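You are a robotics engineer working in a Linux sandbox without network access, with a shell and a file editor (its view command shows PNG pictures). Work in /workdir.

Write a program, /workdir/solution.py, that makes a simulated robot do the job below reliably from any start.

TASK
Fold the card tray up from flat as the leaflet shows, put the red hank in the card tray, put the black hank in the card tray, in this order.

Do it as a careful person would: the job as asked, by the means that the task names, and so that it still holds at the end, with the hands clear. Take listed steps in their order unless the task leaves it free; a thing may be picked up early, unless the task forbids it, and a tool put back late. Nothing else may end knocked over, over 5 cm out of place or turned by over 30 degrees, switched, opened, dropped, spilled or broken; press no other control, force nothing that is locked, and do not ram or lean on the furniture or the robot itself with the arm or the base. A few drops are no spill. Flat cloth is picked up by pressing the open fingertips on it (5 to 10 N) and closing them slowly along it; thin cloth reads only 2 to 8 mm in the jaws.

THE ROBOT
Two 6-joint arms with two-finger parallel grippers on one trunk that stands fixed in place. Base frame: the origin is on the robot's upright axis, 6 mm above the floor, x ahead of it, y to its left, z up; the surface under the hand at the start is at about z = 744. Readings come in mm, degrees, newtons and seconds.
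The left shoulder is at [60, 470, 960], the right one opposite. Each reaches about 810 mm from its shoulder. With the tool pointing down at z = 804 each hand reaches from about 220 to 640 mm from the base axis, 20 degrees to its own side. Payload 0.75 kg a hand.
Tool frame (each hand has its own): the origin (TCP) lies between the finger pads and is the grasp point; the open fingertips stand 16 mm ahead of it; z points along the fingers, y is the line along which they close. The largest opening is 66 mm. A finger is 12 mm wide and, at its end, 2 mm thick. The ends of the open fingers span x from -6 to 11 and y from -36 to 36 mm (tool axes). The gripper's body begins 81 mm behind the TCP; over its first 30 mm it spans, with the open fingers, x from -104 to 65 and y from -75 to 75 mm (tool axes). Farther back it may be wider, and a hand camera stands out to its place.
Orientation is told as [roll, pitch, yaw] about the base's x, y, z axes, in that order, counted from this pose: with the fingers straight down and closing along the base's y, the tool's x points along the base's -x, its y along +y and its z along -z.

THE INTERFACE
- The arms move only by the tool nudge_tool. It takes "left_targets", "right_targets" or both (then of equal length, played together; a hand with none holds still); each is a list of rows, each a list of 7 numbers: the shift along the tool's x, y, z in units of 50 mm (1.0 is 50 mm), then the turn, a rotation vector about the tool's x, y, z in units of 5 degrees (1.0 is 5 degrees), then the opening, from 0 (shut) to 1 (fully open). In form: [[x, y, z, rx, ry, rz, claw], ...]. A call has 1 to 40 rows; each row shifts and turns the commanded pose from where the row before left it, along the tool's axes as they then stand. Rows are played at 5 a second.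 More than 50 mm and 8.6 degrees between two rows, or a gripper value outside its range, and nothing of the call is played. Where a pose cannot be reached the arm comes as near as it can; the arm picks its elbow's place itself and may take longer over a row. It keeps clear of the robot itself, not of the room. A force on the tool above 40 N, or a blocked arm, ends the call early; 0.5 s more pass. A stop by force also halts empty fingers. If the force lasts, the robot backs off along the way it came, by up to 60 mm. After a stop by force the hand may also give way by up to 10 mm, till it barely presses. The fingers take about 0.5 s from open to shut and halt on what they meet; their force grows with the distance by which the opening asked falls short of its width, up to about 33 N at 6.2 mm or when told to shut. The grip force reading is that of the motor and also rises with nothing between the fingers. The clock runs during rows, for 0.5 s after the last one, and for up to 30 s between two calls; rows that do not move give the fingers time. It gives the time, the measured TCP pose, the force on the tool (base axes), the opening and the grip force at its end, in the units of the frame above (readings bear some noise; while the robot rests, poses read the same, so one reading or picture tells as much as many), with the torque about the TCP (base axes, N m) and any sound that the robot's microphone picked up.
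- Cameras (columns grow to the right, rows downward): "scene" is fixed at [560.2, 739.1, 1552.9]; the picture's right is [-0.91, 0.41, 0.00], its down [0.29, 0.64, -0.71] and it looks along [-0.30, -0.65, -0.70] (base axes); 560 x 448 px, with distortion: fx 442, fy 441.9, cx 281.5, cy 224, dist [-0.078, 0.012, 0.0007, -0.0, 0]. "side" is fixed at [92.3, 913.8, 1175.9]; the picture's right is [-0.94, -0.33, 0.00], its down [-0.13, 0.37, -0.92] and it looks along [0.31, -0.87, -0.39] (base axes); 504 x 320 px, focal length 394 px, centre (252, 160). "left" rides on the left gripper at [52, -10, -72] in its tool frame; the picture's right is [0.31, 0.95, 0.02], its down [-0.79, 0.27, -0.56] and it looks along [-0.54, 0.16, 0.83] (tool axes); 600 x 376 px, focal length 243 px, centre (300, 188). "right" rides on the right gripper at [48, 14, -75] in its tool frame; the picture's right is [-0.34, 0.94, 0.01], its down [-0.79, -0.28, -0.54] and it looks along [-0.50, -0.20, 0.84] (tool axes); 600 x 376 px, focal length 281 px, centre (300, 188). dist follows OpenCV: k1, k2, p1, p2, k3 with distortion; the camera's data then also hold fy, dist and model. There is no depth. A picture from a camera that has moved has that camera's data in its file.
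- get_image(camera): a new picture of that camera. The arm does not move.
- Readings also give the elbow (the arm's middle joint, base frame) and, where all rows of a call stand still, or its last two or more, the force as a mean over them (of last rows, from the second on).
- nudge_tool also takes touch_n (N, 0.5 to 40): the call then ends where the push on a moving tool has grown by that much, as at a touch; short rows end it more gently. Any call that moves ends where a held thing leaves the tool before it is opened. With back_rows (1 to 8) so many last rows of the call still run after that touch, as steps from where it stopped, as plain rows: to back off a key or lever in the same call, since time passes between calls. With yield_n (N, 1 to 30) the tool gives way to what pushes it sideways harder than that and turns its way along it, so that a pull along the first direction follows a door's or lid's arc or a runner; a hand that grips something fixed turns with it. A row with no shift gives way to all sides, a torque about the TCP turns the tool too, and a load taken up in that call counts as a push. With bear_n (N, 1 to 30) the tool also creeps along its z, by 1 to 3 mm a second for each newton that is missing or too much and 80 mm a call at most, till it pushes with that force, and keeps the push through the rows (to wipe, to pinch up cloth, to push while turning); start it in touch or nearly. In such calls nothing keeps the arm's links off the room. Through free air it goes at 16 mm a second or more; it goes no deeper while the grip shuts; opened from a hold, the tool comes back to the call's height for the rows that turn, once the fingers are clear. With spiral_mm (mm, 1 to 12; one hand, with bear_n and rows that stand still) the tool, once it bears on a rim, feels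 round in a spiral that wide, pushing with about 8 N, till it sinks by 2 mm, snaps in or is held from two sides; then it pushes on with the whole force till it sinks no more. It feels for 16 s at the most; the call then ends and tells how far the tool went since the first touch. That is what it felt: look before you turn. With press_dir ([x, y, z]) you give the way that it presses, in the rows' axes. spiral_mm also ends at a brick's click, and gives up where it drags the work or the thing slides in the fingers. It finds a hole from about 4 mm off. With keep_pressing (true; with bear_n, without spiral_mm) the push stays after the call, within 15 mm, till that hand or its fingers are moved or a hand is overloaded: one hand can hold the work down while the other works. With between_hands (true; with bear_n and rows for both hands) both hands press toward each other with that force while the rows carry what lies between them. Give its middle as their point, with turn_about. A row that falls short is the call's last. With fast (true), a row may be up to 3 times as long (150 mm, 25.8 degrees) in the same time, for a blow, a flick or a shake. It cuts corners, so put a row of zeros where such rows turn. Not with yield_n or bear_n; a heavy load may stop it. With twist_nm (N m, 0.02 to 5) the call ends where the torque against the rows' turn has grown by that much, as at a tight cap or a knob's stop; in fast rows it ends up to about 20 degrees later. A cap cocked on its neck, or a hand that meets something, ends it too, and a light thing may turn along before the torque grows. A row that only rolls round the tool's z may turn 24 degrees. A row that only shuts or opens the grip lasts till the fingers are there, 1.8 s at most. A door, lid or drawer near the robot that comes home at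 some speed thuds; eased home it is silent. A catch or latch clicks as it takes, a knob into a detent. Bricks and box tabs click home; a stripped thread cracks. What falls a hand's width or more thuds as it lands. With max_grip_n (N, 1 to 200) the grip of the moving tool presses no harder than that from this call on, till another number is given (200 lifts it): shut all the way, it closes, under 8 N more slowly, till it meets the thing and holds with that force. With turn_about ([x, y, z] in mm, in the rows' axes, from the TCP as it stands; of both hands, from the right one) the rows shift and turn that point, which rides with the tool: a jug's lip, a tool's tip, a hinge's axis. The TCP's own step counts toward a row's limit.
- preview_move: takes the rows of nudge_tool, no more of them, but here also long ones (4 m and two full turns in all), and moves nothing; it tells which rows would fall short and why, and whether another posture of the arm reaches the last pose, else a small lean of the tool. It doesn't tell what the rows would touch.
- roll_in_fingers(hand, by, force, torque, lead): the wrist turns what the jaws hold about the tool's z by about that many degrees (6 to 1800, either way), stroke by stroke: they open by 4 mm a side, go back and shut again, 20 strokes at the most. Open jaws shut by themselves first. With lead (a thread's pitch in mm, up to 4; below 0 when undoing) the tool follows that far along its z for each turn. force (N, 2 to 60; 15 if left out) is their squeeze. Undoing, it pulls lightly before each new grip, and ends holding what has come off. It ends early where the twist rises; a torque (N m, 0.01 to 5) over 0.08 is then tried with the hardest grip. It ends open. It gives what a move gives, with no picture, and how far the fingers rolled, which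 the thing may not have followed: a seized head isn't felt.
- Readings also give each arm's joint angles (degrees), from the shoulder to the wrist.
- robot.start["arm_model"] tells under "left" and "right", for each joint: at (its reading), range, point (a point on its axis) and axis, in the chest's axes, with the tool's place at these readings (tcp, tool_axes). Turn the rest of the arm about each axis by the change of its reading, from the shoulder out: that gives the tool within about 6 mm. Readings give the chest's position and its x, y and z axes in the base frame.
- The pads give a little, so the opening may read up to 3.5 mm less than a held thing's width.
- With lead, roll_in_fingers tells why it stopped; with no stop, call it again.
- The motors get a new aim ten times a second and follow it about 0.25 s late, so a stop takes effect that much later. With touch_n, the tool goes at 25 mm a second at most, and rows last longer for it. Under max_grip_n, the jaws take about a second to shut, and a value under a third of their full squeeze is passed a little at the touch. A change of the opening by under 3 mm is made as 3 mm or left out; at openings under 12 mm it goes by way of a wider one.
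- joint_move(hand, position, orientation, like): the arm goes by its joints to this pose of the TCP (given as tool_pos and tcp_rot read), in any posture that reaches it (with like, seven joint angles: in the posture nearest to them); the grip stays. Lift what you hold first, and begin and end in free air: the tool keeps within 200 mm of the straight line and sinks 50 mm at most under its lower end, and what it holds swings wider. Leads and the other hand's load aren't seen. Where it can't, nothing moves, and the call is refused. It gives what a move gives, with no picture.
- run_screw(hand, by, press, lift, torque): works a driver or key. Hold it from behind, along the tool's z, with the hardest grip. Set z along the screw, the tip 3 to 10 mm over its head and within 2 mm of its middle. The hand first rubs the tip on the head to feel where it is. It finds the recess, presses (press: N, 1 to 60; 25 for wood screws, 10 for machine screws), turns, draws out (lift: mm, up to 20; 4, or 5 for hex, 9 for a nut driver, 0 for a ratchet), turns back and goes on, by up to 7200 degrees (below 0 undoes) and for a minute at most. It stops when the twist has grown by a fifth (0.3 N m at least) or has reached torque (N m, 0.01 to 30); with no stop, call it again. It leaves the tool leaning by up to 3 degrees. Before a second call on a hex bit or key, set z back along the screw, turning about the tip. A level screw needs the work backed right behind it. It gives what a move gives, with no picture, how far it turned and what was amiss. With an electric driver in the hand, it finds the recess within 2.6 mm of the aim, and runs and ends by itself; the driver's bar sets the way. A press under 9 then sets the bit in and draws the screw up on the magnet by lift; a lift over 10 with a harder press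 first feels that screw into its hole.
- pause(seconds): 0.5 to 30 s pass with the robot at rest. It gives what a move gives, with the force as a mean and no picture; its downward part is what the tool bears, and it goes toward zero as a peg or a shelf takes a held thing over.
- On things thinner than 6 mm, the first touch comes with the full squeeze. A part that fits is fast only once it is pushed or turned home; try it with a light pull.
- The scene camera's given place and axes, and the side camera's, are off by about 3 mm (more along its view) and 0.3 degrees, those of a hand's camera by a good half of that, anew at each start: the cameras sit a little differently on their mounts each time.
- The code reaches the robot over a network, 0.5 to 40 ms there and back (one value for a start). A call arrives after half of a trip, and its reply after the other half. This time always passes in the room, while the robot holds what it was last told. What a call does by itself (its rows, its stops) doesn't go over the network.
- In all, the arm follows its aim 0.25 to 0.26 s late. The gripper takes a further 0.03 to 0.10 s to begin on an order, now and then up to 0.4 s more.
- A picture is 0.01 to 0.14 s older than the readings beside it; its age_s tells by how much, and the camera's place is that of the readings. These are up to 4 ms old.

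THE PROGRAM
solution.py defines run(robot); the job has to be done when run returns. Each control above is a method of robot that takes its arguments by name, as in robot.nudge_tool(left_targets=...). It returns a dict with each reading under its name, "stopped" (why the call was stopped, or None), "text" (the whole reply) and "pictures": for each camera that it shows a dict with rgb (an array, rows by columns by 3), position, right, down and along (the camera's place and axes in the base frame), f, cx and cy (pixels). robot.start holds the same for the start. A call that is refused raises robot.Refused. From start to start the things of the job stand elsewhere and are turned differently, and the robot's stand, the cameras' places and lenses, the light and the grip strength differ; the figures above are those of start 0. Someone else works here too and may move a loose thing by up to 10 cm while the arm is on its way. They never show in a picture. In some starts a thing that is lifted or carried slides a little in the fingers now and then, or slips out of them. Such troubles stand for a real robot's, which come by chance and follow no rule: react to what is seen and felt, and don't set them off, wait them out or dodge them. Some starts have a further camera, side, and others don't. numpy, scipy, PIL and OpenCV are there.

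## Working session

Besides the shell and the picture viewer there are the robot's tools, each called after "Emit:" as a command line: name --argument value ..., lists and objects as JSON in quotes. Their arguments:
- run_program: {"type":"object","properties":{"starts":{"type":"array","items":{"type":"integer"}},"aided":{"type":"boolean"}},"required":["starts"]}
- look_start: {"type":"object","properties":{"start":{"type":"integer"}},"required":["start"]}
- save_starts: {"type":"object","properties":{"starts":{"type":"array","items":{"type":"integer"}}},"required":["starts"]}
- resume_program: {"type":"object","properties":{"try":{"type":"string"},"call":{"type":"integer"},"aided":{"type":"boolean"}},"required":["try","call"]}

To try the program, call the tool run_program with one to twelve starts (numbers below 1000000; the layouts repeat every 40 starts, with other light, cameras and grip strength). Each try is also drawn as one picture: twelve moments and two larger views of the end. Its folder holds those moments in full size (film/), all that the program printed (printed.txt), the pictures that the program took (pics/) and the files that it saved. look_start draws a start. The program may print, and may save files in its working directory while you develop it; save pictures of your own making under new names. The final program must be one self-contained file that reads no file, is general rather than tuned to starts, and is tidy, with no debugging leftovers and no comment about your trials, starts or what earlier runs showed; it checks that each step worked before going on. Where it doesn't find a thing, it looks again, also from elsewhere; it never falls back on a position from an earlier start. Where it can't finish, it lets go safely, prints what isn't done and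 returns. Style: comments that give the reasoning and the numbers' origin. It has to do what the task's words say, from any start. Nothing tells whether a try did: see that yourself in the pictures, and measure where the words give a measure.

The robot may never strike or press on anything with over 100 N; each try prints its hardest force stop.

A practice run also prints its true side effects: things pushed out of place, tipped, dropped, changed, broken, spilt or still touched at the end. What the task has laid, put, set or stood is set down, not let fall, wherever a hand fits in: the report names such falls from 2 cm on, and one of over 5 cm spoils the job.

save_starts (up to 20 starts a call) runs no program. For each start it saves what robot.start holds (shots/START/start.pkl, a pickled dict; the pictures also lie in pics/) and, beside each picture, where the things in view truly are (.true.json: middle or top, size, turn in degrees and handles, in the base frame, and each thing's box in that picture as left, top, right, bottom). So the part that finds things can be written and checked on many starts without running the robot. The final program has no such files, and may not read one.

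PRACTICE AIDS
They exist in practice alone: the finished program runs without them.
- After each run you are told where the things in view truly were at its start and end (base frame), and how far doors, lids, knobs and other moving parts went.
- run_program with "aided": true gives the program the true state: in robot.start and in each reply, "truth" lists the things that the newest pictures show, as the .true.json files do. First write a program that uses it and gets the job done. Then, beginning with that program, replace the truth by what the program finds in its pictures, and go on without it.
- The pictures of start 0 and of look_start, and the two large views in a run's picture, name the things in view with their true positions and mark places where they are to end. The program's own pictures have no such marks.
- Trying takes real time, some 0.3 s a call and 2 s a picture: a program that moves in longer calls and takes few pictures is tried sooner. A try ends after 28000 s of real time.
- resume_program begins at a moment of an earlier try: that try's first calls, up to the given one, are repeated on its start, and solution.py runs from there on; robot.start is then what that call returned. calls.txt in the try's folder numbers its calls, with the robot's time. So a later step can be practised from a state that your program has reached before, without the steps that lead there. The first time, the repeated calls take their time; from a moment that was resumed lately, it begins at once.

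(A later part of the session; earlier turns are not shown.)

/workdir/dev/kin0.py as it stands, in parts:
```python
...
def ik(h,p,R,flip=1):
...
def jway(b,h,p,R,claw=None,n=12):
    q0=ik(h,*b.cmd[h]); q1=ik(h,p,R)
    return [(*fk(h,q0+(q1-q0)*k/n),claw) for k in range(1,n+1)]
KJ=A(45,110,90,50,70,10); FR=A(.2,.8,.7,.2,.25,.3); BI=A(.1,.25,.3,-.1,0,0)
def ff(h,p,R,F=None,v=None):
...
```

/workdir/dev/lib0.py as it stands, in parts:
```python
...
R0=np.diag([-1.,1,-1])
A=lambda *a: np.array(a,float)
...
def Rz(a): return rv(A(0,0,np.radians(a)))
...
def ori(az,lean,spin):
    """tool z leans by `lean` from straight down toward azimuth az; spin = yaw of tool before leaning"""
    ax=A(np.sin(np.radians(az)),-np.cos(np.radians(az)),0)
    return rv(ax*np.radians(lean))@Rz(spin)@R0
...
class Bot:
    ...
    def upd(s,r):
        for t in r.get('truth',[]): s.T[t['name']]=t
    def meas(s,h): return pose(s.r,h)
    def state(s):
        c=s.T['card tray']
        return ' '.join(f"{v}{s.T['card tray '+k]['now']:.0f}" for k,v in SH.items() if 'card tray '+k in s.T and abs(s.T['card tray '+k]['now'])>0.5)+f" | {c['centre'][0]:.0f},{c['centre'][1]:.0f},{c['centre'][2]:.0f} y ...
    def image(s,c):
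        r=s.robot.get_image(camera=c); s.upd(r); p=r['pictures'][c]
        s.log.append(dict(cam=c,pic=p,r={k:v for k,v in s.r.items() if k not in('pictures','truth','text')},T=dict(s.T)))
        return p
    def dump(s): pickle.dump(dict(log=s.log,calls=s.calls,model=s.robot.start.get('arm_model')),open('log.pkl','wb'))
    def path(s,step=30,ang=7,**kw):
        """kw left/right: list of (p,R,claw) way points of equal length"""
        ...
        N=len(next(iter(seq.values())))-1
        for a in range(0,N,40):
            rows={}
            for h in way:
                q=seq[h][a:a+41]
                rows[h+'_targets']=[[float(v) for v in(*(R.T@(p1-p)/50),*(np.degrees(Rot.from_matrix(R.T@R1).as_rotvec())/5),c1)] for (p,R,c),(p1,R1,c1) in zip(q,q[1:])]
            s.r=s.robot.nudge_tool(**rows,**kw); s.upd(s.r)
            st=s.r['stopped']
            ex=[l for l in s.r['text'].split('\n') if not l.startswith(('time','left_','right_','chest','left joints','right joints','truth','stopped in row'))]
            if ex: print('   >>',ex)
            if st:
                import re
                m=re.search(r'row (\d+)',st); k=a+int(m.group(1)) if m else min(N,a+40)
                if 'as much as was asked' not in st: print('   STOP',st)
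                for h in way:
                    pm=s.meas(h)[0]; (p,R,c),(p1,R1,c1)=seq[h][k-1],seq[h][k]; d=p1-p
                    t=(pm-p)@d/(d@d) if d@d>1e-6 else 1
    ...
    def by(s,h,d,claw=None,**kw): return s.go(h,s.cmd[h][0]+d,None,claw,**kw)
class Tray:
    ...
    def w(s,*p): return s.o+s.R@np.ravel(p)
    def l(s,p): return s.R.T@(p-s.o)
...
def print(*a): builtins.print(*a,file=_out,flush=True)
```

View /workdir/tmp/s.png

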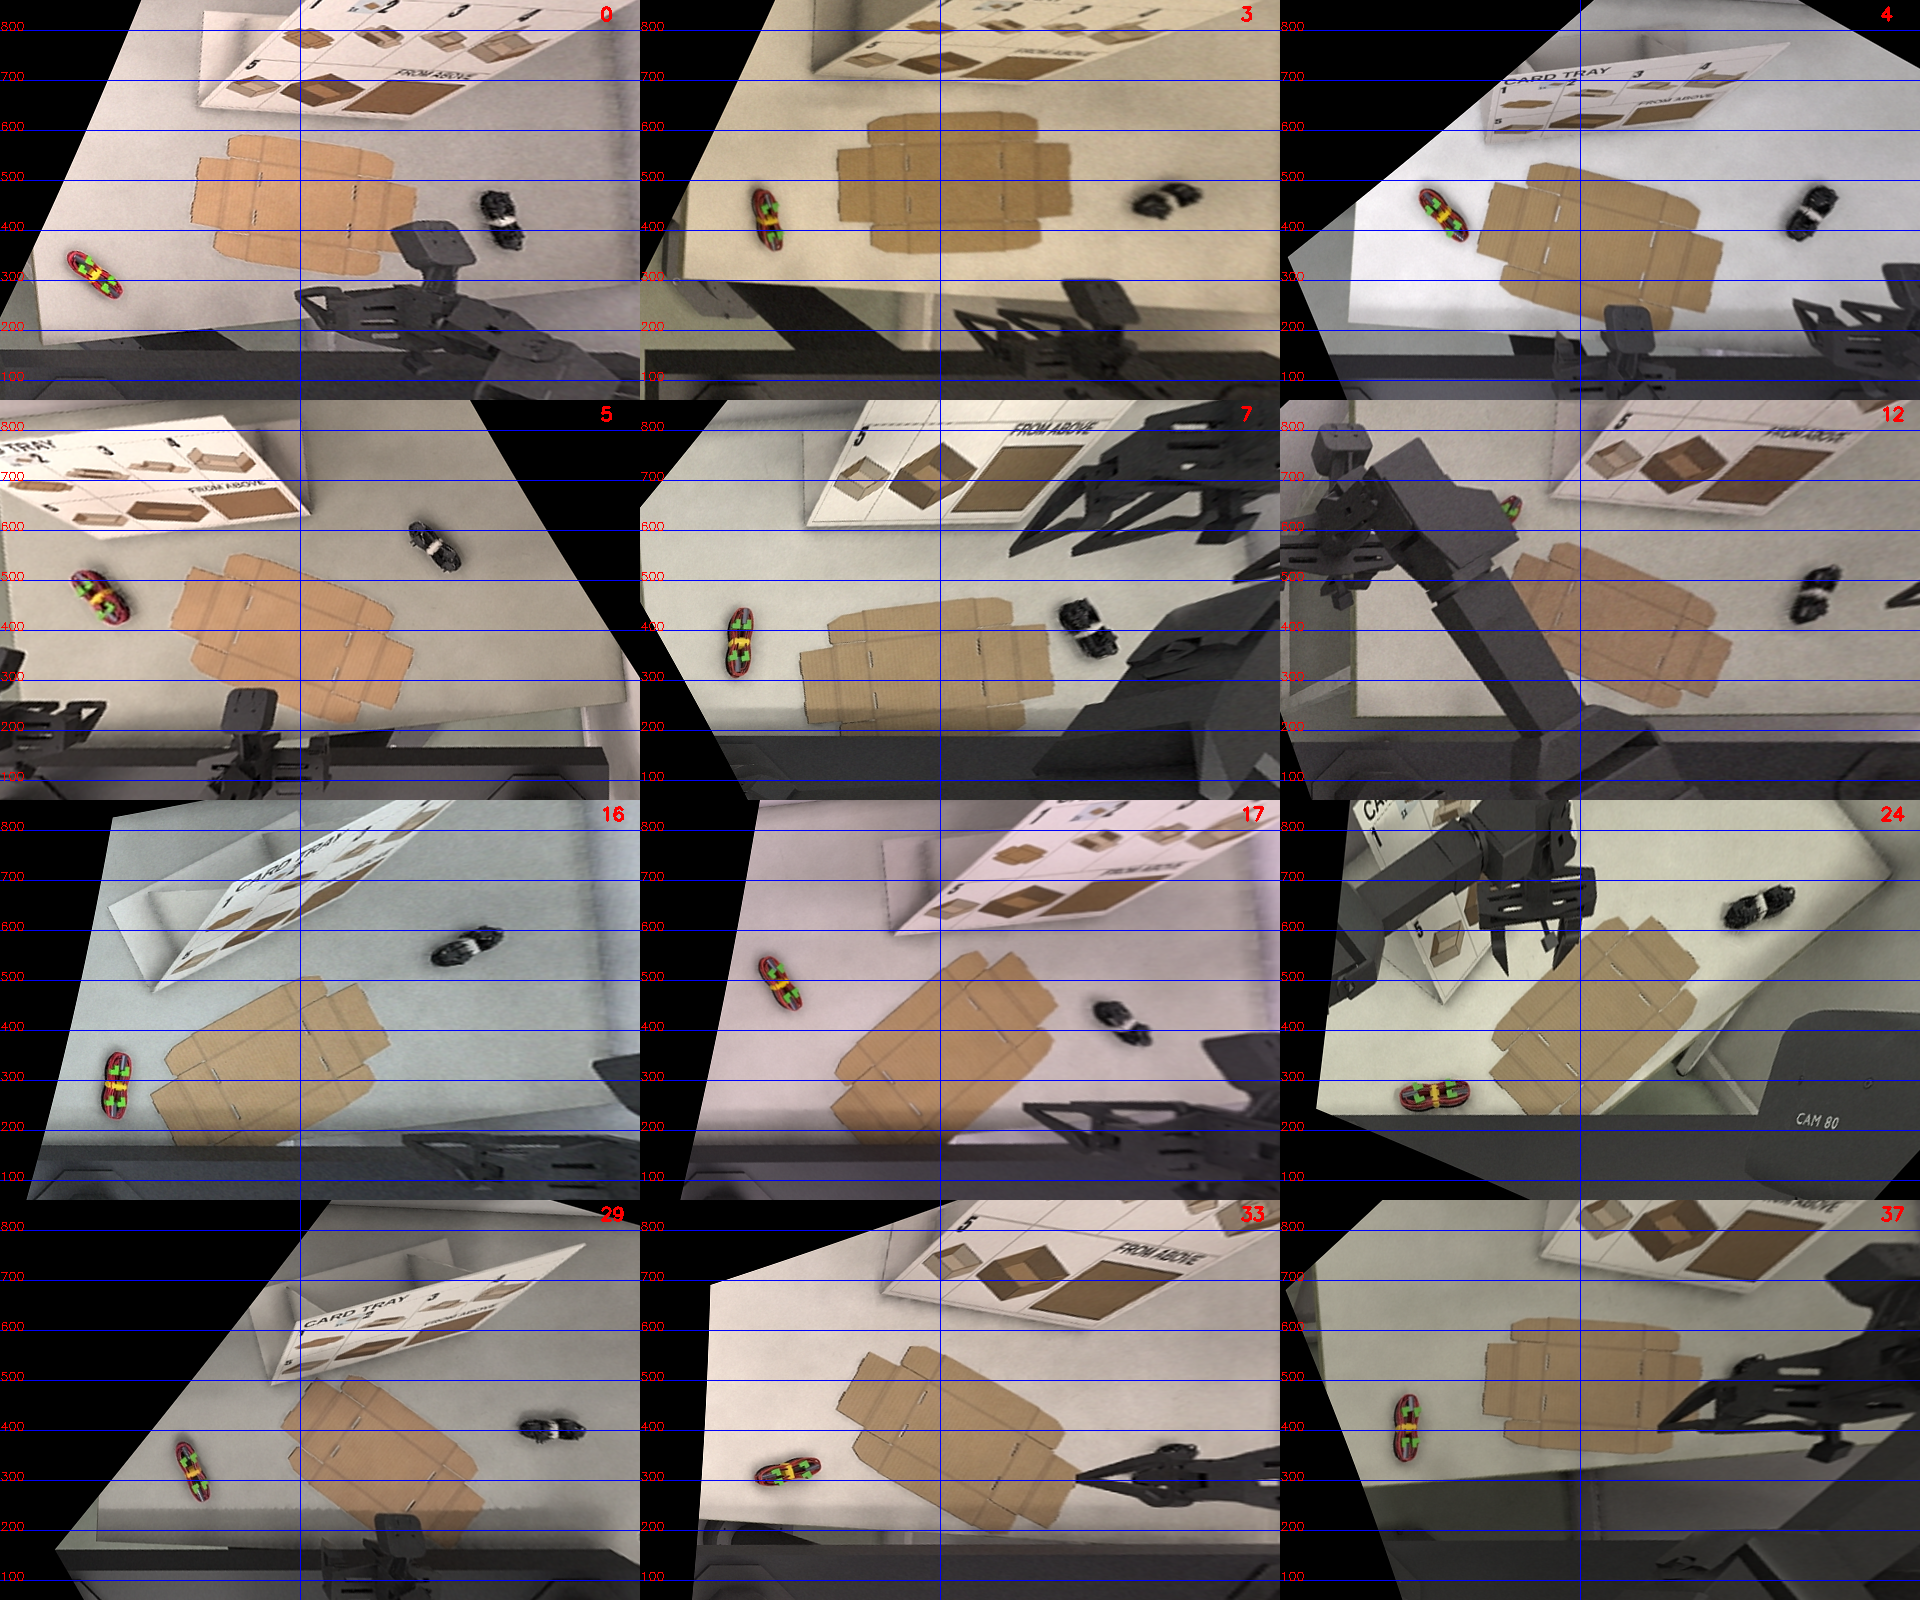

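```bash
cd /workdir
sed -i 's/KJ=A(45,110,90,50,70,10)/KJ=A(43,265,227,50,70,10)/' dev/kin0.py
cat > dev/e4.py <<'E'
def run(robot):
    b=Bot(robot)
    try: go(b,robot)
    finally: b.dump()
def sync(b,h,p,R):
    b.r=b.robot.joint_move(hand=h,position=[float(v) for v in p],orientation=[float(v) for v in Rot.from_matrix(R@R0).as_euler('xyz',degrees=True)],like=[float(v) for v in np.insert(ik(h,p,R),2,0)]); b.upd(b.r); b.cmd[h]=(p,R)
def go(b,robot):
    t=Tray(b.T)
    RL=t.R@ori(-55,20,0); tipL=A(2.5,0,16); tipR=A(2.5,-34,16)
    ye=-217.5
    RR=t.R@ori(90,58,0)
    b.path(left=jway(b,'left',t.w(0,60,30)-RL@tipL,RL,0),right=jway(b,'right',t.w(0,ye-10,60)-RR@tipR,RR,1))
    def tip(): p,R=b.meas('right'); return t.l(p+R@tipR)
    def show(tag): print(tag,b.r['time'],'tip',tip(),'F',(t.R.T@b.r['right_wrist_force']).round(),b.state())
    b.by('left',A(0,0,-60),step=3,touch_n=5)
    b.path(left=[(*b.cmd['left'],0)]*10,bear_n=25,keep_pressing=True,press_dir=list(RL.T@A(0,0,-1)))
    for lean,yw,roll,bear in[(58,0,0,3),(58,-25,0,3),(58,-25,-10,6),(58,-25,10,6),(40,-25,0,6)]:
        t=Tray(b.T)
        RR=t.R@Rz(yw)@ori(90,lean,0)@Rz(roll)
        sync(b,'right',t.w(0,ye-10,25)-RR@tipR,RR); show(('try',lean,yw,roll,bear))
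        b.by('right',A(0,0,-50),step=3,touch_n=5); show('touch')
        for i in range(4):
            b.by('right',t.R@A(0,11,0),step=1.5,bear_n=bear,press_dir=list(RR.T@A(0,0,-1))); show('in')
        b.image('right')
        if sum(b.T['card tray right '+n]['now'] for n in('outer wall','wall top','inner wall'))>1: break
        b.by('right',t.R@A(0,-30,10)); b.by('right',t.R@A(0,0,30))
    else: return
    b.by('right',t.R@A(0,10,30),step=5); show('up')
    for i in range(7):
        b.by('right',t.R@A(0,20,2),step=5); show('fwd')
    for i in range(6):
        b.by('right',t.R@A(0,-20,0),step=5); show('back')
    for i in range(2):
        b.r=robot.pause(seconds=10); b.upd(b.r); show('wait')
E
cat dev/lib0.py dev/kin0.py dev/e4.py > solution.py
```

```text
(no output)
```

Emit:
run_program --starts '[0]' --aided true

```text
start 0: the program ran to its end; ended at 102 s after 53 calls; force stops 1, the hardest at 40 N; side effects: the hand isn't clear of lead tray; picture: runs/011_start0/film.png
truly, at the start (base frame, mm): card tray middle [456.0, -8.0, 746.0], turned -98.0 degrees; red hank middle [319.0, 414.0, 756.0], turned -129.0 degrees; card tray inside top [460.0, -9.0, 747.0], turned -98.0 degrees; black hank middle [429.0, -391.0, 756.0], turned -161.0 degrees; card tray left front ear middle [376.0, 134.0, 746.0], turned to 0.0 degrees (shut 90.0, open 0.0); card tray left inner wall middle [482.0, 181.0, 746.0], turned to 0.0 degrees (shut 90.0, open 0.0); card tray left wall top middle [478.0, 151.0, 746.0], turned to 0.0 degrees (shut 90.0, open 0.0); card tray left outer wall middle [473.0, 120.0, 746.0], turned to 0.0 degrees (shut 90.0, open 0.0); card tray front wall middle [357.0, 5.0, 746.0], turned to 0.0 degrees (shut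 90.0, open 0.0); card tray right front ear middle [340.0, -124.0, 746.0], turned to 0.0 degrees (shut 90.0, open 0.0); card tray left back ear middle [571.0, 108.0, 746.0], turned to 0.0 degrees (shut 90.0, open 0.0); card tray right outer wall middle [438.0, -137.0, 746.0], turned to 0.0 degrees (shut 90.0, open 0.0); card tray right wall top middle [434.0, -168.0, 746.0], turned to 0.0 degrees (shut 90.0, open 0.0); card tray right inner wall middle [430.0, -198.0, 746.0], turned to 0.0 degrees (shut 90.0, open 0.0); card tray back wall middle [555.0, -22.0, 746.0], turned to 0.0 degrees (shut 90.0, open 0.0); card tray right back ear middle [536.0, -151.0, 746.0], turned to 0.0 degrees (shut 90.0, open 0.0)
truly, at the end (base frame, mm): card tray middle [487.0, 91.0, 746.0], turned -105.0 degrees; red hank middle [319.0, 414.0, 756.0], turned -129.0 degrees; card tray inside top [491.0, 90.0, 747.0], turned -105.0 degrees; black hank middle [429.0, -391.0, 756.0], turned -161.0 degrees; card tray right outer wall middle [454.0, -34.0, 750.0], turned to 9.2 degrees (shut 90.0, open 0.0); card tray back wall middle [584.0, 66.0, 746.0], turned to 0.3 degrees (shut 90.0, open 0.0); card tray right inner wall middle [438.0, -92.0, 761.0], turned to 1.0 degrees (shut 90.0, open 0.0); card tray front wall middle [391.0, 117.0, 746.0], turned to 0.0 degrees (shut 90.0, open 0.0); card tray right wall top middle [446.0, -63.0, 755.0], turned to 0.9 degrees (shut 90.0, open 0.0); card tray right back ear middle [549.0, -60.0, 746.0], turned to 0.0 degrees (shut 90.0, open 0.0); card tray right front ear middle [358.0, -9.0, 746.0], turned to 0.0 degrees (shut 90.0, open 0.0); card tray left outer wall middle [521.0, 217.0, 746.0], turned to 0.6 degrees (shut 90.0, open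 0.0); card tray left back ear middle [616.0, 192.0, 746.0], turned to 0.8 degrees (shut 90.0, open 0.0); card tray left front ear middle [426.0, 243.0, 746.0], turned to 0.8 degrees (shut 90.0, open 0.0); card tray left wall top middle [529.0, 247.0, 746.0], turned to 0.1 degrees (shut 90.0, open 0.0); card tray left inner wall middle [537.0, 276.0, 747.0], turned to 0.0 degrees (shut 90.0, open 0.0)
truly, parts that move: card tray left front ear turns from 90 (shut) to 0 (open) degrees: 0 at the start, 0 to 4.5 on the way, 0.8 at the end; card tray left inner wall turns from 90 (shut) to 0 (open) degrees: 0 at the start, 0 to 0 on the way, 0 at the end; card tray left wall top turns from 90 (shut) to 0 (open) degrees: 0 at the start, 0 to 0.1 on the way, 0.1 at the end; card tray left outer wall turns from 90 (shut) to 0 (open) degrees: 0 at the start, 0 to 4.8 on the way, 0.6 at the end; card tray front wall turns from 90 (shut) to 0 (open) degrees: 0 at the start, 0 to 0.1 on the way, 0 at the end; card tray right front ear turns from 90 (shut) to 0 (open) degrees: 0 at the start, 0 to 0.1 on the way, 0 at the end; card tray left back ear turns from 90 (shut) to 0 (open) degrees: 0 at the start, 0 to 4.5 on the way, 0.8 at the end; card tray right outer wall turns from 90 (shut) to 0 (open) degrees: 0 at the start, 0 to 28.1 on the way, 9.2 at the end
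```

```bash
cd /workdir && cat $(ls -d runs/* | tail -1)/out.txt | cut -c1-250
```

```text
('try', 58, 0, 0, 3) 11.7 tip [  -3.9 -227.1   23. ] F [-1.  1.  1.]  | 456,-9,746 y-98 t0
touch 13.5 tip [  -6.2 -228.8    8.4] F [-3. -2.  7.]  | 456,-9,746 y-98 t0
in 15.6 tip [  -7.4 -219.7    9.1] F [-2. -1. -1.]  | 456,-9,746 y-98 t0
in 17.8 tip [   3.7 -217.3    8.3] F [-2. -8.  7.]  | 456,-9,746 y-98 t0
in 19.9 tip [  10.5 -217.     8.5] F [ -2. -12.   7.]  | 457,-9,746 y-98 t0
in 22.0 tip [  13.3 -216.5    8.6] F [ -5. -20.   9.]  | 457,-8,746 y-98 t0
('try', 58, -25, 0, 3) 25.2 tip [  -0.1 -227.5   22.6] F [0. 0. 1.]  | 457,-9,746 y-98 t0
touch 27.1 tip [  -3.7 -230.5    7.3] F [-3. -3.  5.]  | 457,-9,746 y-98 t0
in 29.2 tip [  -3.8 -225.5    7.3] F [-1. -3. -0.]  | 457,-9,746 y-98 t0
in 31.3 tip [   0.2 -221.7    8.9] F [ -6. -12.   6.]  | 458,-9,746 y-98 t0
in 33.4 tip [  -0.1 -221.6    8.7] F [-11. -21.  10.]  | 458,-9,746 y-98 t0
in 35.5 tip [   4.2 -213.5   12. ] F [ -5. -18.   1.] Ro2 Rt-1 Ri-1 | 459,-8,746 y-97 t0
('try', 58, -25, -10, 6) 38.1 tip [  -5.1 -216.7   26.5] F [3. 9. 0.] lf1 lb1 Lo1 Ro9 | 456,-13,746 y-100 t0
touch 40.3 tip [  -4.2 -219.3    9.8] F [0. 1. 2.] lf1 lb1 Lo1 | 456,-14,746 y-100 t0
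in 42.4 tip [  -4.7 -219.2   10. ] F [ -8. -12.  11.] lf1 lb1 Lo1 | 456,-14,746 y-100 t0
in 44.5 tip [  -4.7 -218.7    9.7] F [-11. -20.  11.] lf1 lb1 Lo1 | 456,-14,746 y-100 t0
in 46.6 tip [   0.2 -216.9   10.8] F [ -6. -20.   0.] lf1 lb1 | 459,-13,746 y-99 t0
   >> ['stops so far: 1, the hardest at 40 N']
   STOP stopped in row 5 (right hand): the force on the tool passed its limit at 40 N (the readings are from after the stop); the commanded pose is now the measured one
in 48.1 tip [   5.9 -214.     9.6] F [-1. -3.  4.] lf1 lb1 | 463,-9,746 y-99 t0
   >> ['stops so far: 1, the hardest at 40 N']
   >> ['stops so far: 1, the hardest at 40 N']
('try', 58, -25, 10, 6) 50.6 tip [  -6.  -227.    21.7] F [-1. -2.  2.] lf1 lb1 Lo1 Ro3 | 451,-42,746 y-100 t0
   >> ['stops so far: 1, the hardest at 40 N']
touch 52.6 tip [  -2.8 -228.2    8.1] F [2. 1. 0.] lf1 lb1 Lo1 Ro2 | 451,-40,746 y-100 t0
   >> ['stops so far: 1, the hardest at 40 N']
in 54.7 tip [  -6.  -219.6    9.5] F [-2. -2.  1.] lf1 lb1 Ro4 | 451,-36,746 y-101 t0
   >> ['stops so far: 1, the hardest at 40 N']
in 56.8 tip [  -6.  -209.8    9.7] F [-2. -2. -1.] lf1 lb1 Ro4 | 453,-28,746 y-101 t0
   >> ['stops so far: 1, the hardest at 40 N']
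in 58.9 tip [  -2.1 -201.     8.4] F [-1. -3.  2.] lf1 lb1 Ro4 | 456,-20,746 y-100 t0
   >> ['stops so far: 1, the hardest at 40 N']
in 61.0 tip [  -1.2 -190.9    8.4] F [-1. -4.  5.] lf1 lb1 Ro4 | 459,-10,746 y-100 t0
   >> ['stops so far: 1, the hardest at 40 N']
up 63.0 tip [  -6.3 -180.2   30. ] F [-0. -1. -4.] lf1 lb1 Lo2 Ro9 Rt2 Ri2 | 459,-4,748 y-101 t1
   >> ['stops so far: 1, the hardest at 40 N']
fwd 64.5 tip [  -4.9 -161.5   35.2] F [-1. -2. -1.] lf1 lb1 Lo1 Ro12 Rt5 Ri4 | 461,4,748 y-101 t1
   >> ['stops so far: 1, the hardest at 40 N']
fwd 66.0 tip [  -2.4 -140.4   42.7] F [-3. -3.  1.] lf1 lb1 Lo1 Ro15 Rt7 Ri6 | 467,22,747 y-102 t1
   >> ['stops so far: 1, the hardest at 40 N']
fwd 67.5 tip [  -2.8 -119.9   42.7] F [-2. -3.  1.] lf1 lb1 Lo1 Ro15 Rt7 Ri6 | 472,41,747 y-102 t1
   >> ['stops so far: 1, the hardest at 40 N']
fwd 69.0 tip [  -2.1 -100.1   44.2] F [-2. -4.  1.] lf1 lb1 Lo1 Ro17 Rt7 Ri6 | 477,59,747 y-103 t1
   >> ['stops so far: 1, the hardest at 40 N']
fwd 70.5 tip [ -2.2 -80.3  46.2] F [-2. -4.  1.] lf1 lb1 Lo1 Ro18 Rt7 Ri6 | 483,76,747 y-104 t1
   >> ['stops so far: 1, the hardest at 40 N']
fwd 72.0 tip [ -1.8 -61.4  46.9] F [-2. -4.  1.] lf1 lb1 Lo1 Ro22 Rt7 Ri6 | 485,84,747 y-104 t1
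   >> ['stops so far: 1, the hardest at 40 N']
fwd 73.5 tip [ -2.  -42.   48.5] F [-2. -5.  1.] lf1 lb1 Ro28 Rt6 Ri5 | 487,91,747 y-105 t0
   >> ['stops so far: 1, the hardest at 40 N']
back 74.8 tip [ -6.5 -54.7  40.3] F [ 2.  3. -4.] lf1 lb1 Lo1 Ro21 Rt5 Ri4 | 487,91,747 y-105 t1
   >> ['stops so far: 1, the hardest at 40 N']
back 76.2 tip [ -5.2 -73.6  41.1] F [ 2.  3. -3.] lf1 lb1 Lo1 Ro16 Rt4 Ri3 | 487,91,747 y-105 t1
   >> ['stops so far: 1, the hardest at 40 N']
back 77.5 tip [ -4.9 -93.7  42.5] F [ 2.  2. -3.] lf1 lb1 Lo1 Ro9 Rt1 Ri1 | 487,91,746 y-105 t0
   >> ['stops so far: 1, the hardest at 40 N']
back 78.8 tip [  -4.7 -113.7   44.1] F [ 2.  2. -3.] lf1 lb1 Lo1 Ro9 Rt1 Ri1 | 487,91,746 y-105 t0
   >> ['stops so far: 1, the hardest at 40 N']
back 80.1 tip [  -4.6 -132.8   44. ] F [ 3.  2. -3.] lf1 lb1 Lo1 Ro9 Rt1 Ri1 | 487,91,746 y-105 t0
   >> ['stops so far: 1, the hardest at 40 N']
back 81.4 tip [  -4.3 -152.    44.8] F [ 3.  2. -4.] lf1 lb1 Lo1 Ro9 Rt1 Ri1 | 487,91,746 y-105 t0
wait 91.9 tip [  -4.4 -152.3   44.9] F [ 2.  2. -3.] lf1 lb1 Lo1 Ro9 Rt1 Ri1 | 487,91,746 y-105 t0
wait 102.4 tip [  -4.4 -152.3   44.9] F [ 2.  2. -2.] lf1 lb1 Lo1 Ro9 Rt1 Ri1 | 487,91,746 y-105 t0
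```

```bash
cd /workdir && sed -i "s/'truth','stopped in row'/'truth','stops so far','stopped in row'/" dev/lib0.py && cat >> dev/kin0.py <<'E'
def sync(b,h,p,R):
    b.r=b.robot.joint_move(hand=h,position=[float(v) for v in p],orientation=[float(v) for v in Rot.from_matrix(R@R0).as_euler('xyz',degrees=True)],like=[float(v) for v in np.insert(ik(h,p,R),2,0)]); b.upd(b.r); b.cmd[h]=(p,R)
def run(robot):
    b=Bot(robot)
    try: go(b,robot)
    finally: b.dump()
E
cat > dev/e5.py <<'E'
def go(b,robot):
    b.image('scene'); b.image('side')
    t=Tray(b.T)
    RL=t.R@ori(-55,30,0); tipL=A(2.5,0,16); tipR=tipL
    RR=t.R@ori(70,45,0)
    b.path(left=[(b.cmd['left'][0]+A(0,0,50),b.cmd['left'][1],0)],right=[(b.cmd['right'][0]+A(0,-20,20),b.cmd['right'][1],0)])
    sync(b,'left',t.w(-30,10,25)-RL@tipL,RL)
    sync(b,'right',t.w(0,-235,25)-RR@tipR,RR)
    def tip(): p,R=b.meas('right'); return t.l(p+R@tipR)
    def show(tag): print(tag,b.r['time'],'tip',tip()[1:],'F',(t.R.T@b.r['right_wrist_force']).round(),b.state())
    b.by('left',A(0,0,-60),step=3,touch_n=5)
    b.path(left=[(*b.cmd['left'],0)]*10,bear_n=15,keep_pressing=True,press_dir=list(RL.T@A(0,0,-1)))
    def to(y,z): b.go('right',t.w(0,y,z)-RR@tipR,RR,step=8)
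    to(-235,6); to(-200,10); to(-160,25); show('under')
    for y,z in[(-130,35),(-110,38),(-95,38),(-85,36),(-75,30),(-65,22),(-58,12)]:
        to(y,z); show('push'); to(min(y-25,-105),38); to(-150,25); show('   free')
    for i in range(3):
        b.r=robot.pause(seconds=[2,10,30][i]); b.upd(b.r); show('wait')
    b.image('side')
E
cat dev/lib0.py dev/kin0.py dev/e5.py > solution.py
```

```text
(no output)
```

Emit:
resume_program --try "011_start0" --call 51 --aided true

```text
start 0: the program ran to its end; ended at 175 s after 35 calls; force stops 2, the hardest at 49 N; side effects: lead tray is still touched; picture: runs/012_start0/film.png
truly, at the start (base frame, mm): card tray middle [456.0, -8.0, 746.0], turned -98.0 degrees; red hank middle [319.0, 414.0, 756.0], turned -129.0 degrees; card tray inside top [460.0, -9.0, 747.0], turned -98.0 degrees; black hank middle [429.0, -391.0, 756.0], turned -161.0 degrees; card tray left front ear middle [376.0, 134.0, 746.0], turned to 0.0 degrees (shut 90.0, open 0.0); card tray left inner wall middle [482.0, 181.0, 746.0], turned to 0.0 degrees (shut 90.0, open 0.0); card tray left wall top middle [478.0, 151.0, 746.0], turned to 0.0 degrees (shut 90.0, open 0.0); card tray left outer wall middle [473.0, 120.0, 746.0], turned to 0.0 degrees (shut 90.0, open 0.0); card tray front wall middle [357.0, 5.0, 746.0], turned to 0.0 degrees (shut 90.0, open 0.0); card tray right front ear middle [340.0, -124.0, 746.0], turned to 0.0 degrees (shut 90.0, open 0.0); card tray left back ear middle [571.0, 108.0, 746.0], turned to 0.0 degrees (shut 90.0, open 0.0); card tray right outer wall middle [438.0, -137.0, 746.0], turned to 0.0 degrees (shut 90.0, open 0.0); card tray right wall top middle [434.0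, -168.0, 746.0], turned to 0.0 degrees (shut 90.0, open 0.0); card tray right inner wall middle [430.0, -198.0, 746.0], turned to 0.0 degrees (shut 90.0, open 0.0); card tray back wall middle [555.0, -22.0, 746.0], turned to 0.0 degrees (shut 90.0, open 0.0); card tray right back ear middle [536.0, -151.0, 746.0], turned to 0.0 degrees (shut 90.0, open 0.0)
truly, at the end (base frame, mm): card tray middle [508.0, 161.0, 746.0], turned -104.0 degrees; red hank middle [319.0, 414.0, 756.0], turned -129.0 degrees; card tray inside top [512.0, 160.0, 747.0], turned -104.0 degrees; black hank middle [429.0, -391.0, 756.0], turned -161.0 degrees; card tray right inner wall middle [462.0, -24.0, 755.0], turned to -0.6 degrees (shut 90.0, open 0.0); card tray right wall top middle [469.0, 5.0, 752.0], turned to -0.8 degrees (shut 90.0, open 0.0); card tray front wall middle [411.0, 185.0, 746.0], turned to 0.0 degrees (shut 90.0, open 0.0); card tray right outer wall middle [477.0, 35.0, 749.0], turned to 6.1 degrees (shut 90.0, open 0.0); card tray right front ear middle [381.0, 58.0, 746.0], turned to 0.0 degrees (shut 90.0, open 0.0); card tray back wall middle [605.0, 137.0, 746.0], turned to 0.2 degrees (shut 90.0, open 0.0); card tray right back ear middle [572.0, 11.0, 746.0], turned to -0.0 degrees (shut 90.0, open 0.0); card tray left outer wall middle [539.0, 287.0, 746.0], turned to -0.0 degrees (shut 90.0, open 0.0); card tray left front ear middle [444.0, 311.0, 746.0], turned to 0.2 degrees (shut 90.0, open 0.0); card tray left wall top middle [547.0, 317.0, 746.0], turned to 0.0 degrees (shut 90.0, open 0.0); card tray left back ear middle [635.0, 264.0, 746.0], turned to 0.3 degrees (shut 90.0, open 0.0); card tray left inner wall middle [554.0, 347.0, 746.0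], turned to -0.0 degrees (shut 90.0, open 0.0)
truly, parts that move: card tray left front ear turns from 90 (shut) to 0 (open) degrees: 0 at the start, 0 to 4.5 on the way, 0.2 at the end; card tray left inner wall turns from 90 (shut) to 0 (open) degrees: 0 at the start, 0 to 0 on the way, -0 at the end; card tray left wall top turns from 90 (shut) to 0 (open) degrees: 0 at the start, 0 to 0.1 on the way, 0 at the end; card tray left outer wall turns from 90 (shut) to 0 (open) degrees: 0 at the start, 0 to 4.8 on the way, -0 at the end; card tray front wall turns from 90 (shut) to 0 (open) degrees: 0 at the start, 0 to 0.1 on the way, 0 at the end; card tray right front ear turns from 90 (shut) to 0 (open) degrees: 0 at the start, 0 to 0.1 on the way, 0 at the end; card tray left back ear turns from 90 (shut) to 0 (open) degrees: 0 at the start, 0 to 4.5 on the way, 0.3 at the end; card tray right outer wall turns from 90 (shut) to 0 (open) degrees: 0 at the start, 0 to 28.1 on the way, 6.1 at the end
```

```bash
cd /workdir && cat $(ls -d runs/* | tail -1)/out.txt | cut -c1-250
```

```text
   STOP stopped in row 3 (right hand): the force on the tool passed its limit at 49 N (the readings are from after the stop); the commanded pose is now the measured one
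under 94.6 tip [-168.7   26.7] F [-1. -3.  1.] Ro13 Rt2 Ri1 | 500,133,746 y-105 t0
push 96.0 tip [-139.4   35.5] F [-1. -3.  2.] Ro16 Rt3 Ri2 | 508,161,746 y-104 t0
   free 98.2 tip [-158.4   26.9] F [-1. -1.  2.] Ro10 Rt1 Ri1 | 508,162,746 y-104 t0
push 99.9 tip [-117.8   38.6] F [-1. -2.  3.] Ro10 Rt1 Ri1 | 508,162,746 y-104 t0
   free 102.3 tip [-156.    18.9] F [ 2.  3. -2.] Ro9 Rt1 Ri1 | 508,162,746 y-104 t0
push 104.4 tip [-103.7   38.6] F [-2. -2.  2.] Ro9 Rt1 Ri1 | 508,162,746 y-104 t0
   free 107.3 tip [-156.    16.1] F [ 3.  4. -3.] Ro6 | 508,162,746 y-104 t0
push 109.6 tip [-92.8  37.3] F [-1. -3.  3.] Ro6 | 508,162,746 y-104 t0
   free 112.7 tip [-156.    15.7] F [ 3.  3. -2.] Ro6 Rt-1 | 508,162,746 y-104 t0
push 115.2 tip [-84.   30.9] F [-2. -2.  3.] Ro6 Rt-1 | 508,162,746 y-104 t0
   free 118.4 tip [-156.2   17.2] F [ 0.  3. -3.] Ro6 Rt-1 | 508,162,746 y-104 t0
push 121.2 tip [-74.1  23.3] F [-3. -3.  2.] Ro6 Rt-1 | 508,162,746 y-104 t0
   free 124.7 tip [-156.6   16. ] F [ 1.  3. -3.] Ro6 Rt-1 | 508,162,746 y-104 t0
push 127.6 tip [-65.7  13.8] F [-2. -2.  2.] Ro6 Rt-1 | 508,162,746 y-104 t0
   free 131.4 tip [-156.4   17.3] F [ 1.  4. -4.] Ro6 Rt-1 Ri-1 | 508,161,746 y-104 t0
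wait 133.9 tip [-156.5   17.2] F [ 2.  4. -3.] Ro6 Rt-1 Ri-1 | 508,161,746 y-104 t0
wait 144.4 tip [-156.5   17.2] F [ 2.  4. -4.] Ro6 Rt-1 Ri-1 | 508,161,746 y-104 t0
wait 174.9 tip [-156.7   17.2] F [ 2.  4. -2.] Ro6 Rt-1 Ri-1 | 508,161,746 y-104 t0
```

```bash
cd /workdir && sed -i "s/to(-235,6); to(-200,10); to(-160,25)/to(-235,13); to(-195,16); to(-160,25)/; s/RR=t.R@ori(70,45,0)/RR=t.R@ori(85,40,0)/" dev/e5.py && cat dev/lib0.py dev/kin0.py dev/e5.py > solution.py
```

```text
(no output)
```

Emit:
resume_program --try "011_start0" --call 51 --aided true

```text
start 0: the program ran to its end; ended at 174 s after 35 calls; force stops 1, the hardest at 40 N; side effects: lead tray right side is still touched; picture: runs/013_start0/film.png
truly, at the start (base frame, mm): card tray middle [456.0, -8.0, 746.0], turned -98.0 degrees; red hank middle [319.0, 414.0, 756.0], turned -129.0 degrees; card tray inside top [460.0, -9.0, 747.0], turned -98.0 degrees; black hank middle [429.0, -391.0, 756.0], turned -161.0 degrees; card tray left front ear middle [376.0, 134.0, 746.0], turned to 0.0 degrees (shut 90.0, open 0.0); card tray left inner wall middle [482.0, 181.0, 746.0], turned to 0.0 degrees (shut 90.0, open 0.0); card tray left wall top middle [478.0, 151.0, 746.0], turned to 0.0 degrees (shut 90.0, open 0.0); card tray left outer wall middle [473.0, 120.0, 746.0], turned to 0.0 degrees (shut 90.0, open 0.0); card tray front wall middle [357.0, 5.0, 746.0], turned to 0.0 degrees (shut 90.0, open 0.0); card tray right front ear middle [340.0, -124.0, 746.0], turned to 0.0 degrees (shut 90.0, open 0.0); card tray left back ear middle [571.0, 108.0, 746.0], turned to 0.0 degrees (shut 90.0, open 0.0); card tray right outer wall middle [438.0, -137.0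, 746.0], turned to 0.0 degrees (shut 90.0, open 0.0); card tray right wall top middle [434.0, -168.0, 746.0], turned to 0.0 degrees (shut 90.0, open 0.0); card tray right inner wall middle [430.0, -198.0, 746.0], turned to 0.0 degrees (shut 90.0, open 0.0); card tray back wall middle [555.0, -22.0, 746.0], turned to 0.0 degrees (shut 90.0, open 0.0); card tray right back ear middle [536.0, -151.0, 746.0], turned to 0.0 degrees (shut 90.0, open 0.0)
truly, at the end (base frame, mm): card tray middle [520.0, 239.0, 746.0], turned -89.0 degrees; red hank middle [319.0, 414.0, 756.0], turned -129.0 degrees; card tray inside top [524.0, 239.0, 747.0], turned -89.0 degrees; black hank middle [429.0, -391.0, 756.0], turned -161.0 degrees; card tray right outer wall middle [522.0, 109.0, 748.0], turned to 5.3 degrees (shut 90.0, open 0.0); card tray right front ear middle [423.0, 107.0, 746.0], turned to 0.0 degrees (shut 90.0, open 0.0); card tray right wall top middle [522.0, 78.0, 751.0], turned to 3.3 degrees (shut 90.0, open 0.0); card tray right inner wall middle [523.0, 49.0, 760.0], turned to 7.3 degrees (shut 90.0, open 0.0); card tray front wall middle [420.0, 237.0, 746.0], turned to 0.0 degrees (shut 90.0, open 0.0); card tray right back ear middle [620.0, 110.0, 746.0], turned to 0.0 degrees (shut 90.0, open 0.0); card tray back wall middle [620.0, 240.0, 746.0], turned to 0.2 degrees (shut 90.0, open 0.0); card tray left outer wall middle [518.0, 368.0, 746.0], turned to -0.0 degrees (shut 90.0, open 0.0); card tray left front ear middle [420.0, 368.0, 746.0], turned to 0.4 degrees (shut 90.0, open 0.0); leaflet middle [734.0, -10.0, 877.0], turned -93.0 degrees; card tray left wall top middle [518.0, 400.0, 746.0], turned to 0.1 degrees (shut 90.0, open 0.0); card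 tray left back ear middle [617.0, 371.0, 746.0], turned to 0.2 degrees (shut 90.0, open 0.0)
truly, parts that move: card tray left front ear turns from 90 (shut) to 0 (open) degrees: 0 at the start, 0 to 0.8 on the way, 0.4 at the end; card tray left inner wall turns from 90 (shut) to 0 (open) degrees: 0 at the start, 0 to 0 on the way, 0 at the end; card tray left wall top turns from 90 (shut) to 0 (open) degrees: 0 at the start, 0 to 0.1 on the way, 0.1 at the end; card tray left outer wall turns from 90 (shut) to 0 (open) degrees: 0 at the start, 0 to 0.6 on the way, -0 at the end; card tray front wall turns from 90 (shut) to 0 (open) degrees: 0 at the start, 0 to 0.1 on the way, 0 at the end; card tray right front ear turns from 90 (shut) to 0 (open) degrees: 0 at the start, 0 to 0 on the way, 0 at the end; card tray left back ear turns from 90 (shut) to 0 (open) degrees: 0 at the start, 0 to 0.8 on the way, 0.2 at the end; card tray right outer wall turns from 90 (shut) to 0 (open) degrees: 0 at the start, 0 to 13 on the way, 5.3 at the end
```

```bash
cd /workdir && cat $(ls -d runs/* | tail -1)/out.txt | cut -c1-250
```

```text
under 94.5 tip [-192.4   14.8] F [ -1. -18.   5.] lf1 lb1 Ro12 | 500,110,746 y-99 t0
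   STOP stopped in row 4 (right hand): the force on the tool passed its limit at 40 N (the readings are from after the stop); the commanded pose is now the measured one
push 96.0 tip [-172.4   25.2] F [ 1. -1.  0.] lf1 Ro8 Rt8 Ri14 | 506,125,746 y-95 t0
   free 98.0 tip [-154.2   29.6] F [-2. -3.  2.] lf1 Ro11 Rt6 Ri11 | 509,146,746 y-95 t0
push 99.7 tip [-114.6   40.5] F [-3. -4.  1.] Ro13 Rt6 Ri10 | 518,185,746 y-93 t0
   free 102.2 tip [-151.9   17.8] F [ 3.  3. -2.] Ro10 Rt5 Ri10 | 517,185,746 y-93 t0
push 104.3 tip [-98.5  40.7] F [-3. -5.  2.] Ro9 Rt5 Ri10 | 518,188,746 y-93 t0
   free 107.2 tip [-151.1   17.1] F [ 3.  4. -3.] Ro6 Rt3 Ri7 | 518,188,746 y-93 t0
push 109.5 tip [-88.7  38.8] F [-4. -4.  1.] Ro6 Rt3 Ri7 | 518,188,746 y-93 t0
   free 112.5 tip [-151.8   16. ] F [ 3.  4. -3.] Ro6 Rt3 Ri7 | 518,188,746 y-93 t0
push 115.0 tip [-79.3  33. ] F [-4. -5.  1.] Ro6 Rt3 Ri7 | 518,188,746 y-93 t0
   free 118.1 tip [-151.5   17. ] F [ 4.  4. -3.] Ro6 Rt3 Ri7 | 518,187,746 y-93 t0
push 120.8 tip [-68.1  23.9] F [-3. -5.  1.] Ro6 Rt3 Ri7 | 518,195,746 y-92 t0
   free 124.2 tip [-149.8   15.3] F [ 3.  4. -2.] Ro6 Rt3 Ri7 | 519,192,746 y-93 t0
push 127.1 tip [-64.4  13.9] F [-3. -6.  2.] Ro5 Rt3 Ri7 | 520,239,746 y-89 t0
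   free 130.7 tip [-149.8   16.6] F [ 3.  4. -2.] Ro5 Rt3 Ri7 | 520,239,746 y-89 t0
wait 133.2 tip [-149.9   16.6] F [ 4.  4. -3.] Ro5 Rt3 Ri7 | 520,239,746 y-89 t0
wait 143.8 tip [-149.9   16.7] F [ 4.  4. -3.] Ro5 Rt3 Ri7 | 520,239,746 y-89 t0
wait 174.2 tip [-149.9   16.7] F [ 3.  4. -4.] Ro5 Rt3 Ri7 | 520,239,746 y-89 t0
```

```bash
cd /workdir && sed -i "s/to(-235,13); to(-195,16); to(-160,25)/to(-235,15); to(-198,18); to(-190,45); to(-165,50); to(-150,45)/; s/RR=t.R@ori(85,40,0)/RR=t.R@ori(90,55,0)/; s/tipR=tipL/tipR=A(2.5,-34,16)/; s/b.cmd\['right'\]\[1\],0)\])/b.cmd['right'][1],1)])/" dev/e5.py && python3 - <<'E'
s=open('/workdir/dev/e5.py').read()
s=s.replace("show('under')","show('under'); to(-135,45); show('more'); to(-230,45); show('out'); tipR=tipL; b.claw['right']=0; to(-230,25); to(-170,25); to(-160,40); show('again')")
s=s.replace("to(-150,25); show('   free')","to(-135,25); show('   free')")
open('/workdir/dev/e5.py','w').write(s)
E
cat dev/lib0.py dev/kin0.py dev/e5.py > solution.py
```

```text
(no output)
```

Emit:
resume_program --try "011_start0" --call 51 --aided true

```text
start 0: the program ran to its end; ended at 180 s after 42 calls; force stops 1, the hardest at 40 N; side effects: lead tray is still touched; picture: runs/014_start0/film.png
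truly, at the start (base frame, mm): card tray middle [456.0, -8.0, 746.0], turned -98.0 degrees; red hank middle [319.0, 414.0, 756.0], turned -129.0 degrees; card tray inside top [460.0, -9.0, 747.0], turned -98.0 degrees; black hank middle [429.0, -391.0, 756.0], turned -161.0 degrees; card tray left front ear middle [376.0, 134.0, 746.0], turned to 0.0 degrees (shut 90.0, open 0.0); card tray left inner wall middle [482.0, 181.0, 746.0], turned to 0.0 degrees (shut 90.0, open 0.0); card tray left wall top middle [478.0, 151.0, 746.0], turned to 0.0 degrees (shut 90.0, open 0.0); card tray left outer wall middle [473.0, 120.0, 746.0], turned to 0.0 degrees (shut 90.0, open 0.0); card tray front wall middle [357.0, 5.0, 746.0], turned to 0.0 degrees (shut 90.0, open 0.0); card tray right front ear middle [340.0, -124.0, 746.0], turned to 0.0 degrees (shut 90.0, open 0.0); card tray left back ear middle [571.0, 108.0, 746.0], turned to 0.0 degrees (shut 90.0, open 0.0); card tray right outer wall middle [438.0, -137.0, 746.0], turned to 0.0 degrees (shut 90.0, open 0.0); card tray right wall top middle [434.0, -168.0, 746.0], turned to 0.0 degrees (shut 90.0, open 0.0); card tray right inner wall middle [430.0, -198.0, 746.0], turned to 0.0 degrees (shut 90.0, open 0.0); card tray back wall middle [555.0, -22.0, 746.0], turned to 0.0 degrees (shut 90.0, open 0.0); card tray right back ear middle [536.0, -151.0, 746.0], turned to 0.0 degrees (shut 90.0, open 0.0)
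truly, at the end (base frame, mm): card tray middle [507.0, 120.0, 746.0], turned -96.0 degrees; red hank middle [319.0, 414.0, 756.0], turned -129.0 degrees; card tray inside top [511.0, 119.0, 747.0], turned -96.0 degrees; black hank middle [429.0, -391.0, 756.0], turned -161.0 degrees; card tray right inner wall middle [490.0, -52.0, 800.0], turned to -17.2 degrees (shut 90.0, open 0.0); card tray right wall top middle [493.0, -24.0, 787.0], turned to -3.9 degrees (shut 90.0, open 0.0); card tray right front ear middle [396.0, 0.0, 746.0], turned to 0.0 degrees (shut 90.0, open 0.0); card tray front wall middle [408.0, 130.0, 746.0], turned to 0.1 degrees (shut 90.0, open 0.0); card tray right outer wall middle [495.0, -2.0, 765.0], turned to 44.1 degrees (shut 90.0, open 0.0); card tray left outer wall middle [520.0, 248.0, 746.0], turned to 0.1 degrees (shut 90.0, open 0.0); card tray back wall middle [607.0, 109.0, 746.0], turned to 0.3 degrees (shut 90.0, open 0.0); card tray left front ear middle [422.0, 259.0, 746.0], turned to 0.6 degrees (shut 90.0, open 0.0); card tray left wall top middle [524.0, 280.0, 746.0], turned to 0.1 degrees (shut 90.0, open 0.0); card tray right back ear middle [592.0, -20.0, 746.0], turned to -0.0 degrees (shut 90.0, open 0.0); card tray left back ear middle [619.0, 239.0, 746.0], turned to 0.5 degrees (shut 90.0, open 0.0); card tray left inner wall middle [527.0, 310.0, 746.0], turned to 0.0 degrees (shut 90.0, open 0.0)
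truly, parts that move: card tray left front ear turns from 90 (shut) to 0 (open) degrees: 0 at the start, 0 to 0.8 on the way, 0.6 at the end; card tray left inner wall turns from 90 (shut) to 0 (open) degrees: 0 at the start, 0 to 0 on the way, 0 at the end; card tray left wall top turns from 90 (shut) to 0 (open) degrees: 0 at the start, 0 to 0.1 on the way, 0.1 at the end; card tray left outer wall turns from 90 (shut) to 0 (open) degrees: 0 at the start, 0 to 0.6 on the way, 0.1 at the end; card tray front wall turns from 90 (shut) to 0 (open) degrees: 0 at the start, 0 to 0.1 on the way, 0.1 at the end; card tray right front ear turns from 90 (shut) to 0 (open) degrees: 0 at the start, 0 to 0 on the way, 0 at the end; card tray left back ear turns from 90 (shut) to 0 (open) degrees: 0 at the start, 0 to 0.8 on the way, 0.5 at the end; card tray right outer wall turns from 90 (shut) to 0 (open) degrees: 0 at the start, 0 to 91.4 on the way, 44.1 at the end
```

```bash
cd /workdir && cat $(ls -d runs/* | tail -1)/out.txt | cut -c1-250
```

```text
under 95.5 tip [-161.4   36.1] F [-2. -5.  0.] lf1 lb1 Lo1 Ro26 Rt4 Ri4 | 487,91,746 y-105 t0
more 96.4 tip [-148.    34.9] F [-3. -6.  1.] lf1 lb1 Lo1 Ro33 Rt4 Ri2 | 487,91,746 y-105 t0
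out 99.3 tip [-235.4   31.1] F [ 2.  2. -3.] lf1 lb1 Lo1 Ro12 Rt1 Ri1 | 487,91,746 y-105 t0
again 104.4 tip [-193.5   15.2] F [ -2. -18.   1.] lf1 lb1 Ro12 | 497,104,746 y-101 t0
push 105.9 tip [-137.4   27.2] F [-3. -5.  2.] lf1 Ro28 Rt13 Ri14 | 502,114,746 y-98 t0
   free 108.3 tip [-145.1   18.4] F [-2. -4.  1.] lf1 Ro24 Rt11 Ri12 | 502,114,746 y-98 t0
push 109.6 tip [-121.5   29.6] F [-3. -7.  3.] lf1 Ro37 Rt14 Ri14 | 502,114,746 y-98 t0
   free 111.8 tip [-140.2   20.8] F [-2. -1.  2.] lf1 Ro27 Rt10 Ri11 | 502,114,746 y-98 t0
push 113.6 tip [-106.6   29.1] F [-2. -6.  2.] lf1 Ro50 Rt8 Ri8 | 502,114,746 y-98 t0
   free 116.1 tip [-140.3   10.8] F [ 1.  3. -2.] lf1 Ro27 Rt8 Ri8 | 502,114,746 y-98 t0
push 118.0 tip [-97.   27.1] F [-3. -7.  2.] lf1 Ro58 Rt7 Ri8 | 502,114,746 y-98 t0
   free 120.6 tip [-140.8   10.1] F [ 3.  4. -2.] lf1 Ro27 Rt7 Ri8 | 502,114,746 y-98 t0
push 122.7 tip [-88.4  20. ] F [-2. -7.  2.] lf1 Ro62 Rt7 Ri8 | 502,114,746 y-98 t0
   free 125.5 tip [-139.    10.2] F [ 2.  3. -1.] lf1 Ro28 Rt7 Ri8 | 502,114,746 y-98 t0
push 127.9 tip [-82.   11.6] F [ -3. -11.   4.] lf1 Ro74 Rt3 Ri3 | 503,114,746 y-98 t0
   free 131.1 tip [-138.8   10.4] F [ 2.  4. -2.] lf1 Ro35 Rt1 Ri2 | 503,114,746 y-98 t0
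   STOP stopped in row 10 (right hand): the force on the tool passed its limit at 40 N (the readings are from after the stop); the commanded pose is now the measured one
push 133.7 tip [-76.3  11.2] F [-0. -2.  3.] lf1 Ro91 Rt-18 Ri-48 | 507,120,746 y-96 t0
   free 136.8 tip [-135.9   12.2] F [ 3.  2. -4.] lf1 Ro44 Rt-4 Ri-17 | 507,120,746 y-96 t0
wait 139.3 tip [-136.5   12.6] F [ 3.  4. -4.] lf1 Ro44 Rt-4 Ri-17 | 507,120,746 y-96 t0
wait 149.8 tip [-136.6   12.6] F [ 3.  3. -3.] lf1 Ro44 Rt-4 Ri-17 | 507,120,746 y-96 t0
wait 180.3 tip [-136.6   12.6] F [ 3.  3. -2.] lf1 Ro44 Rt-4 Ri-17 | 507,120,746 y-96 t0
```

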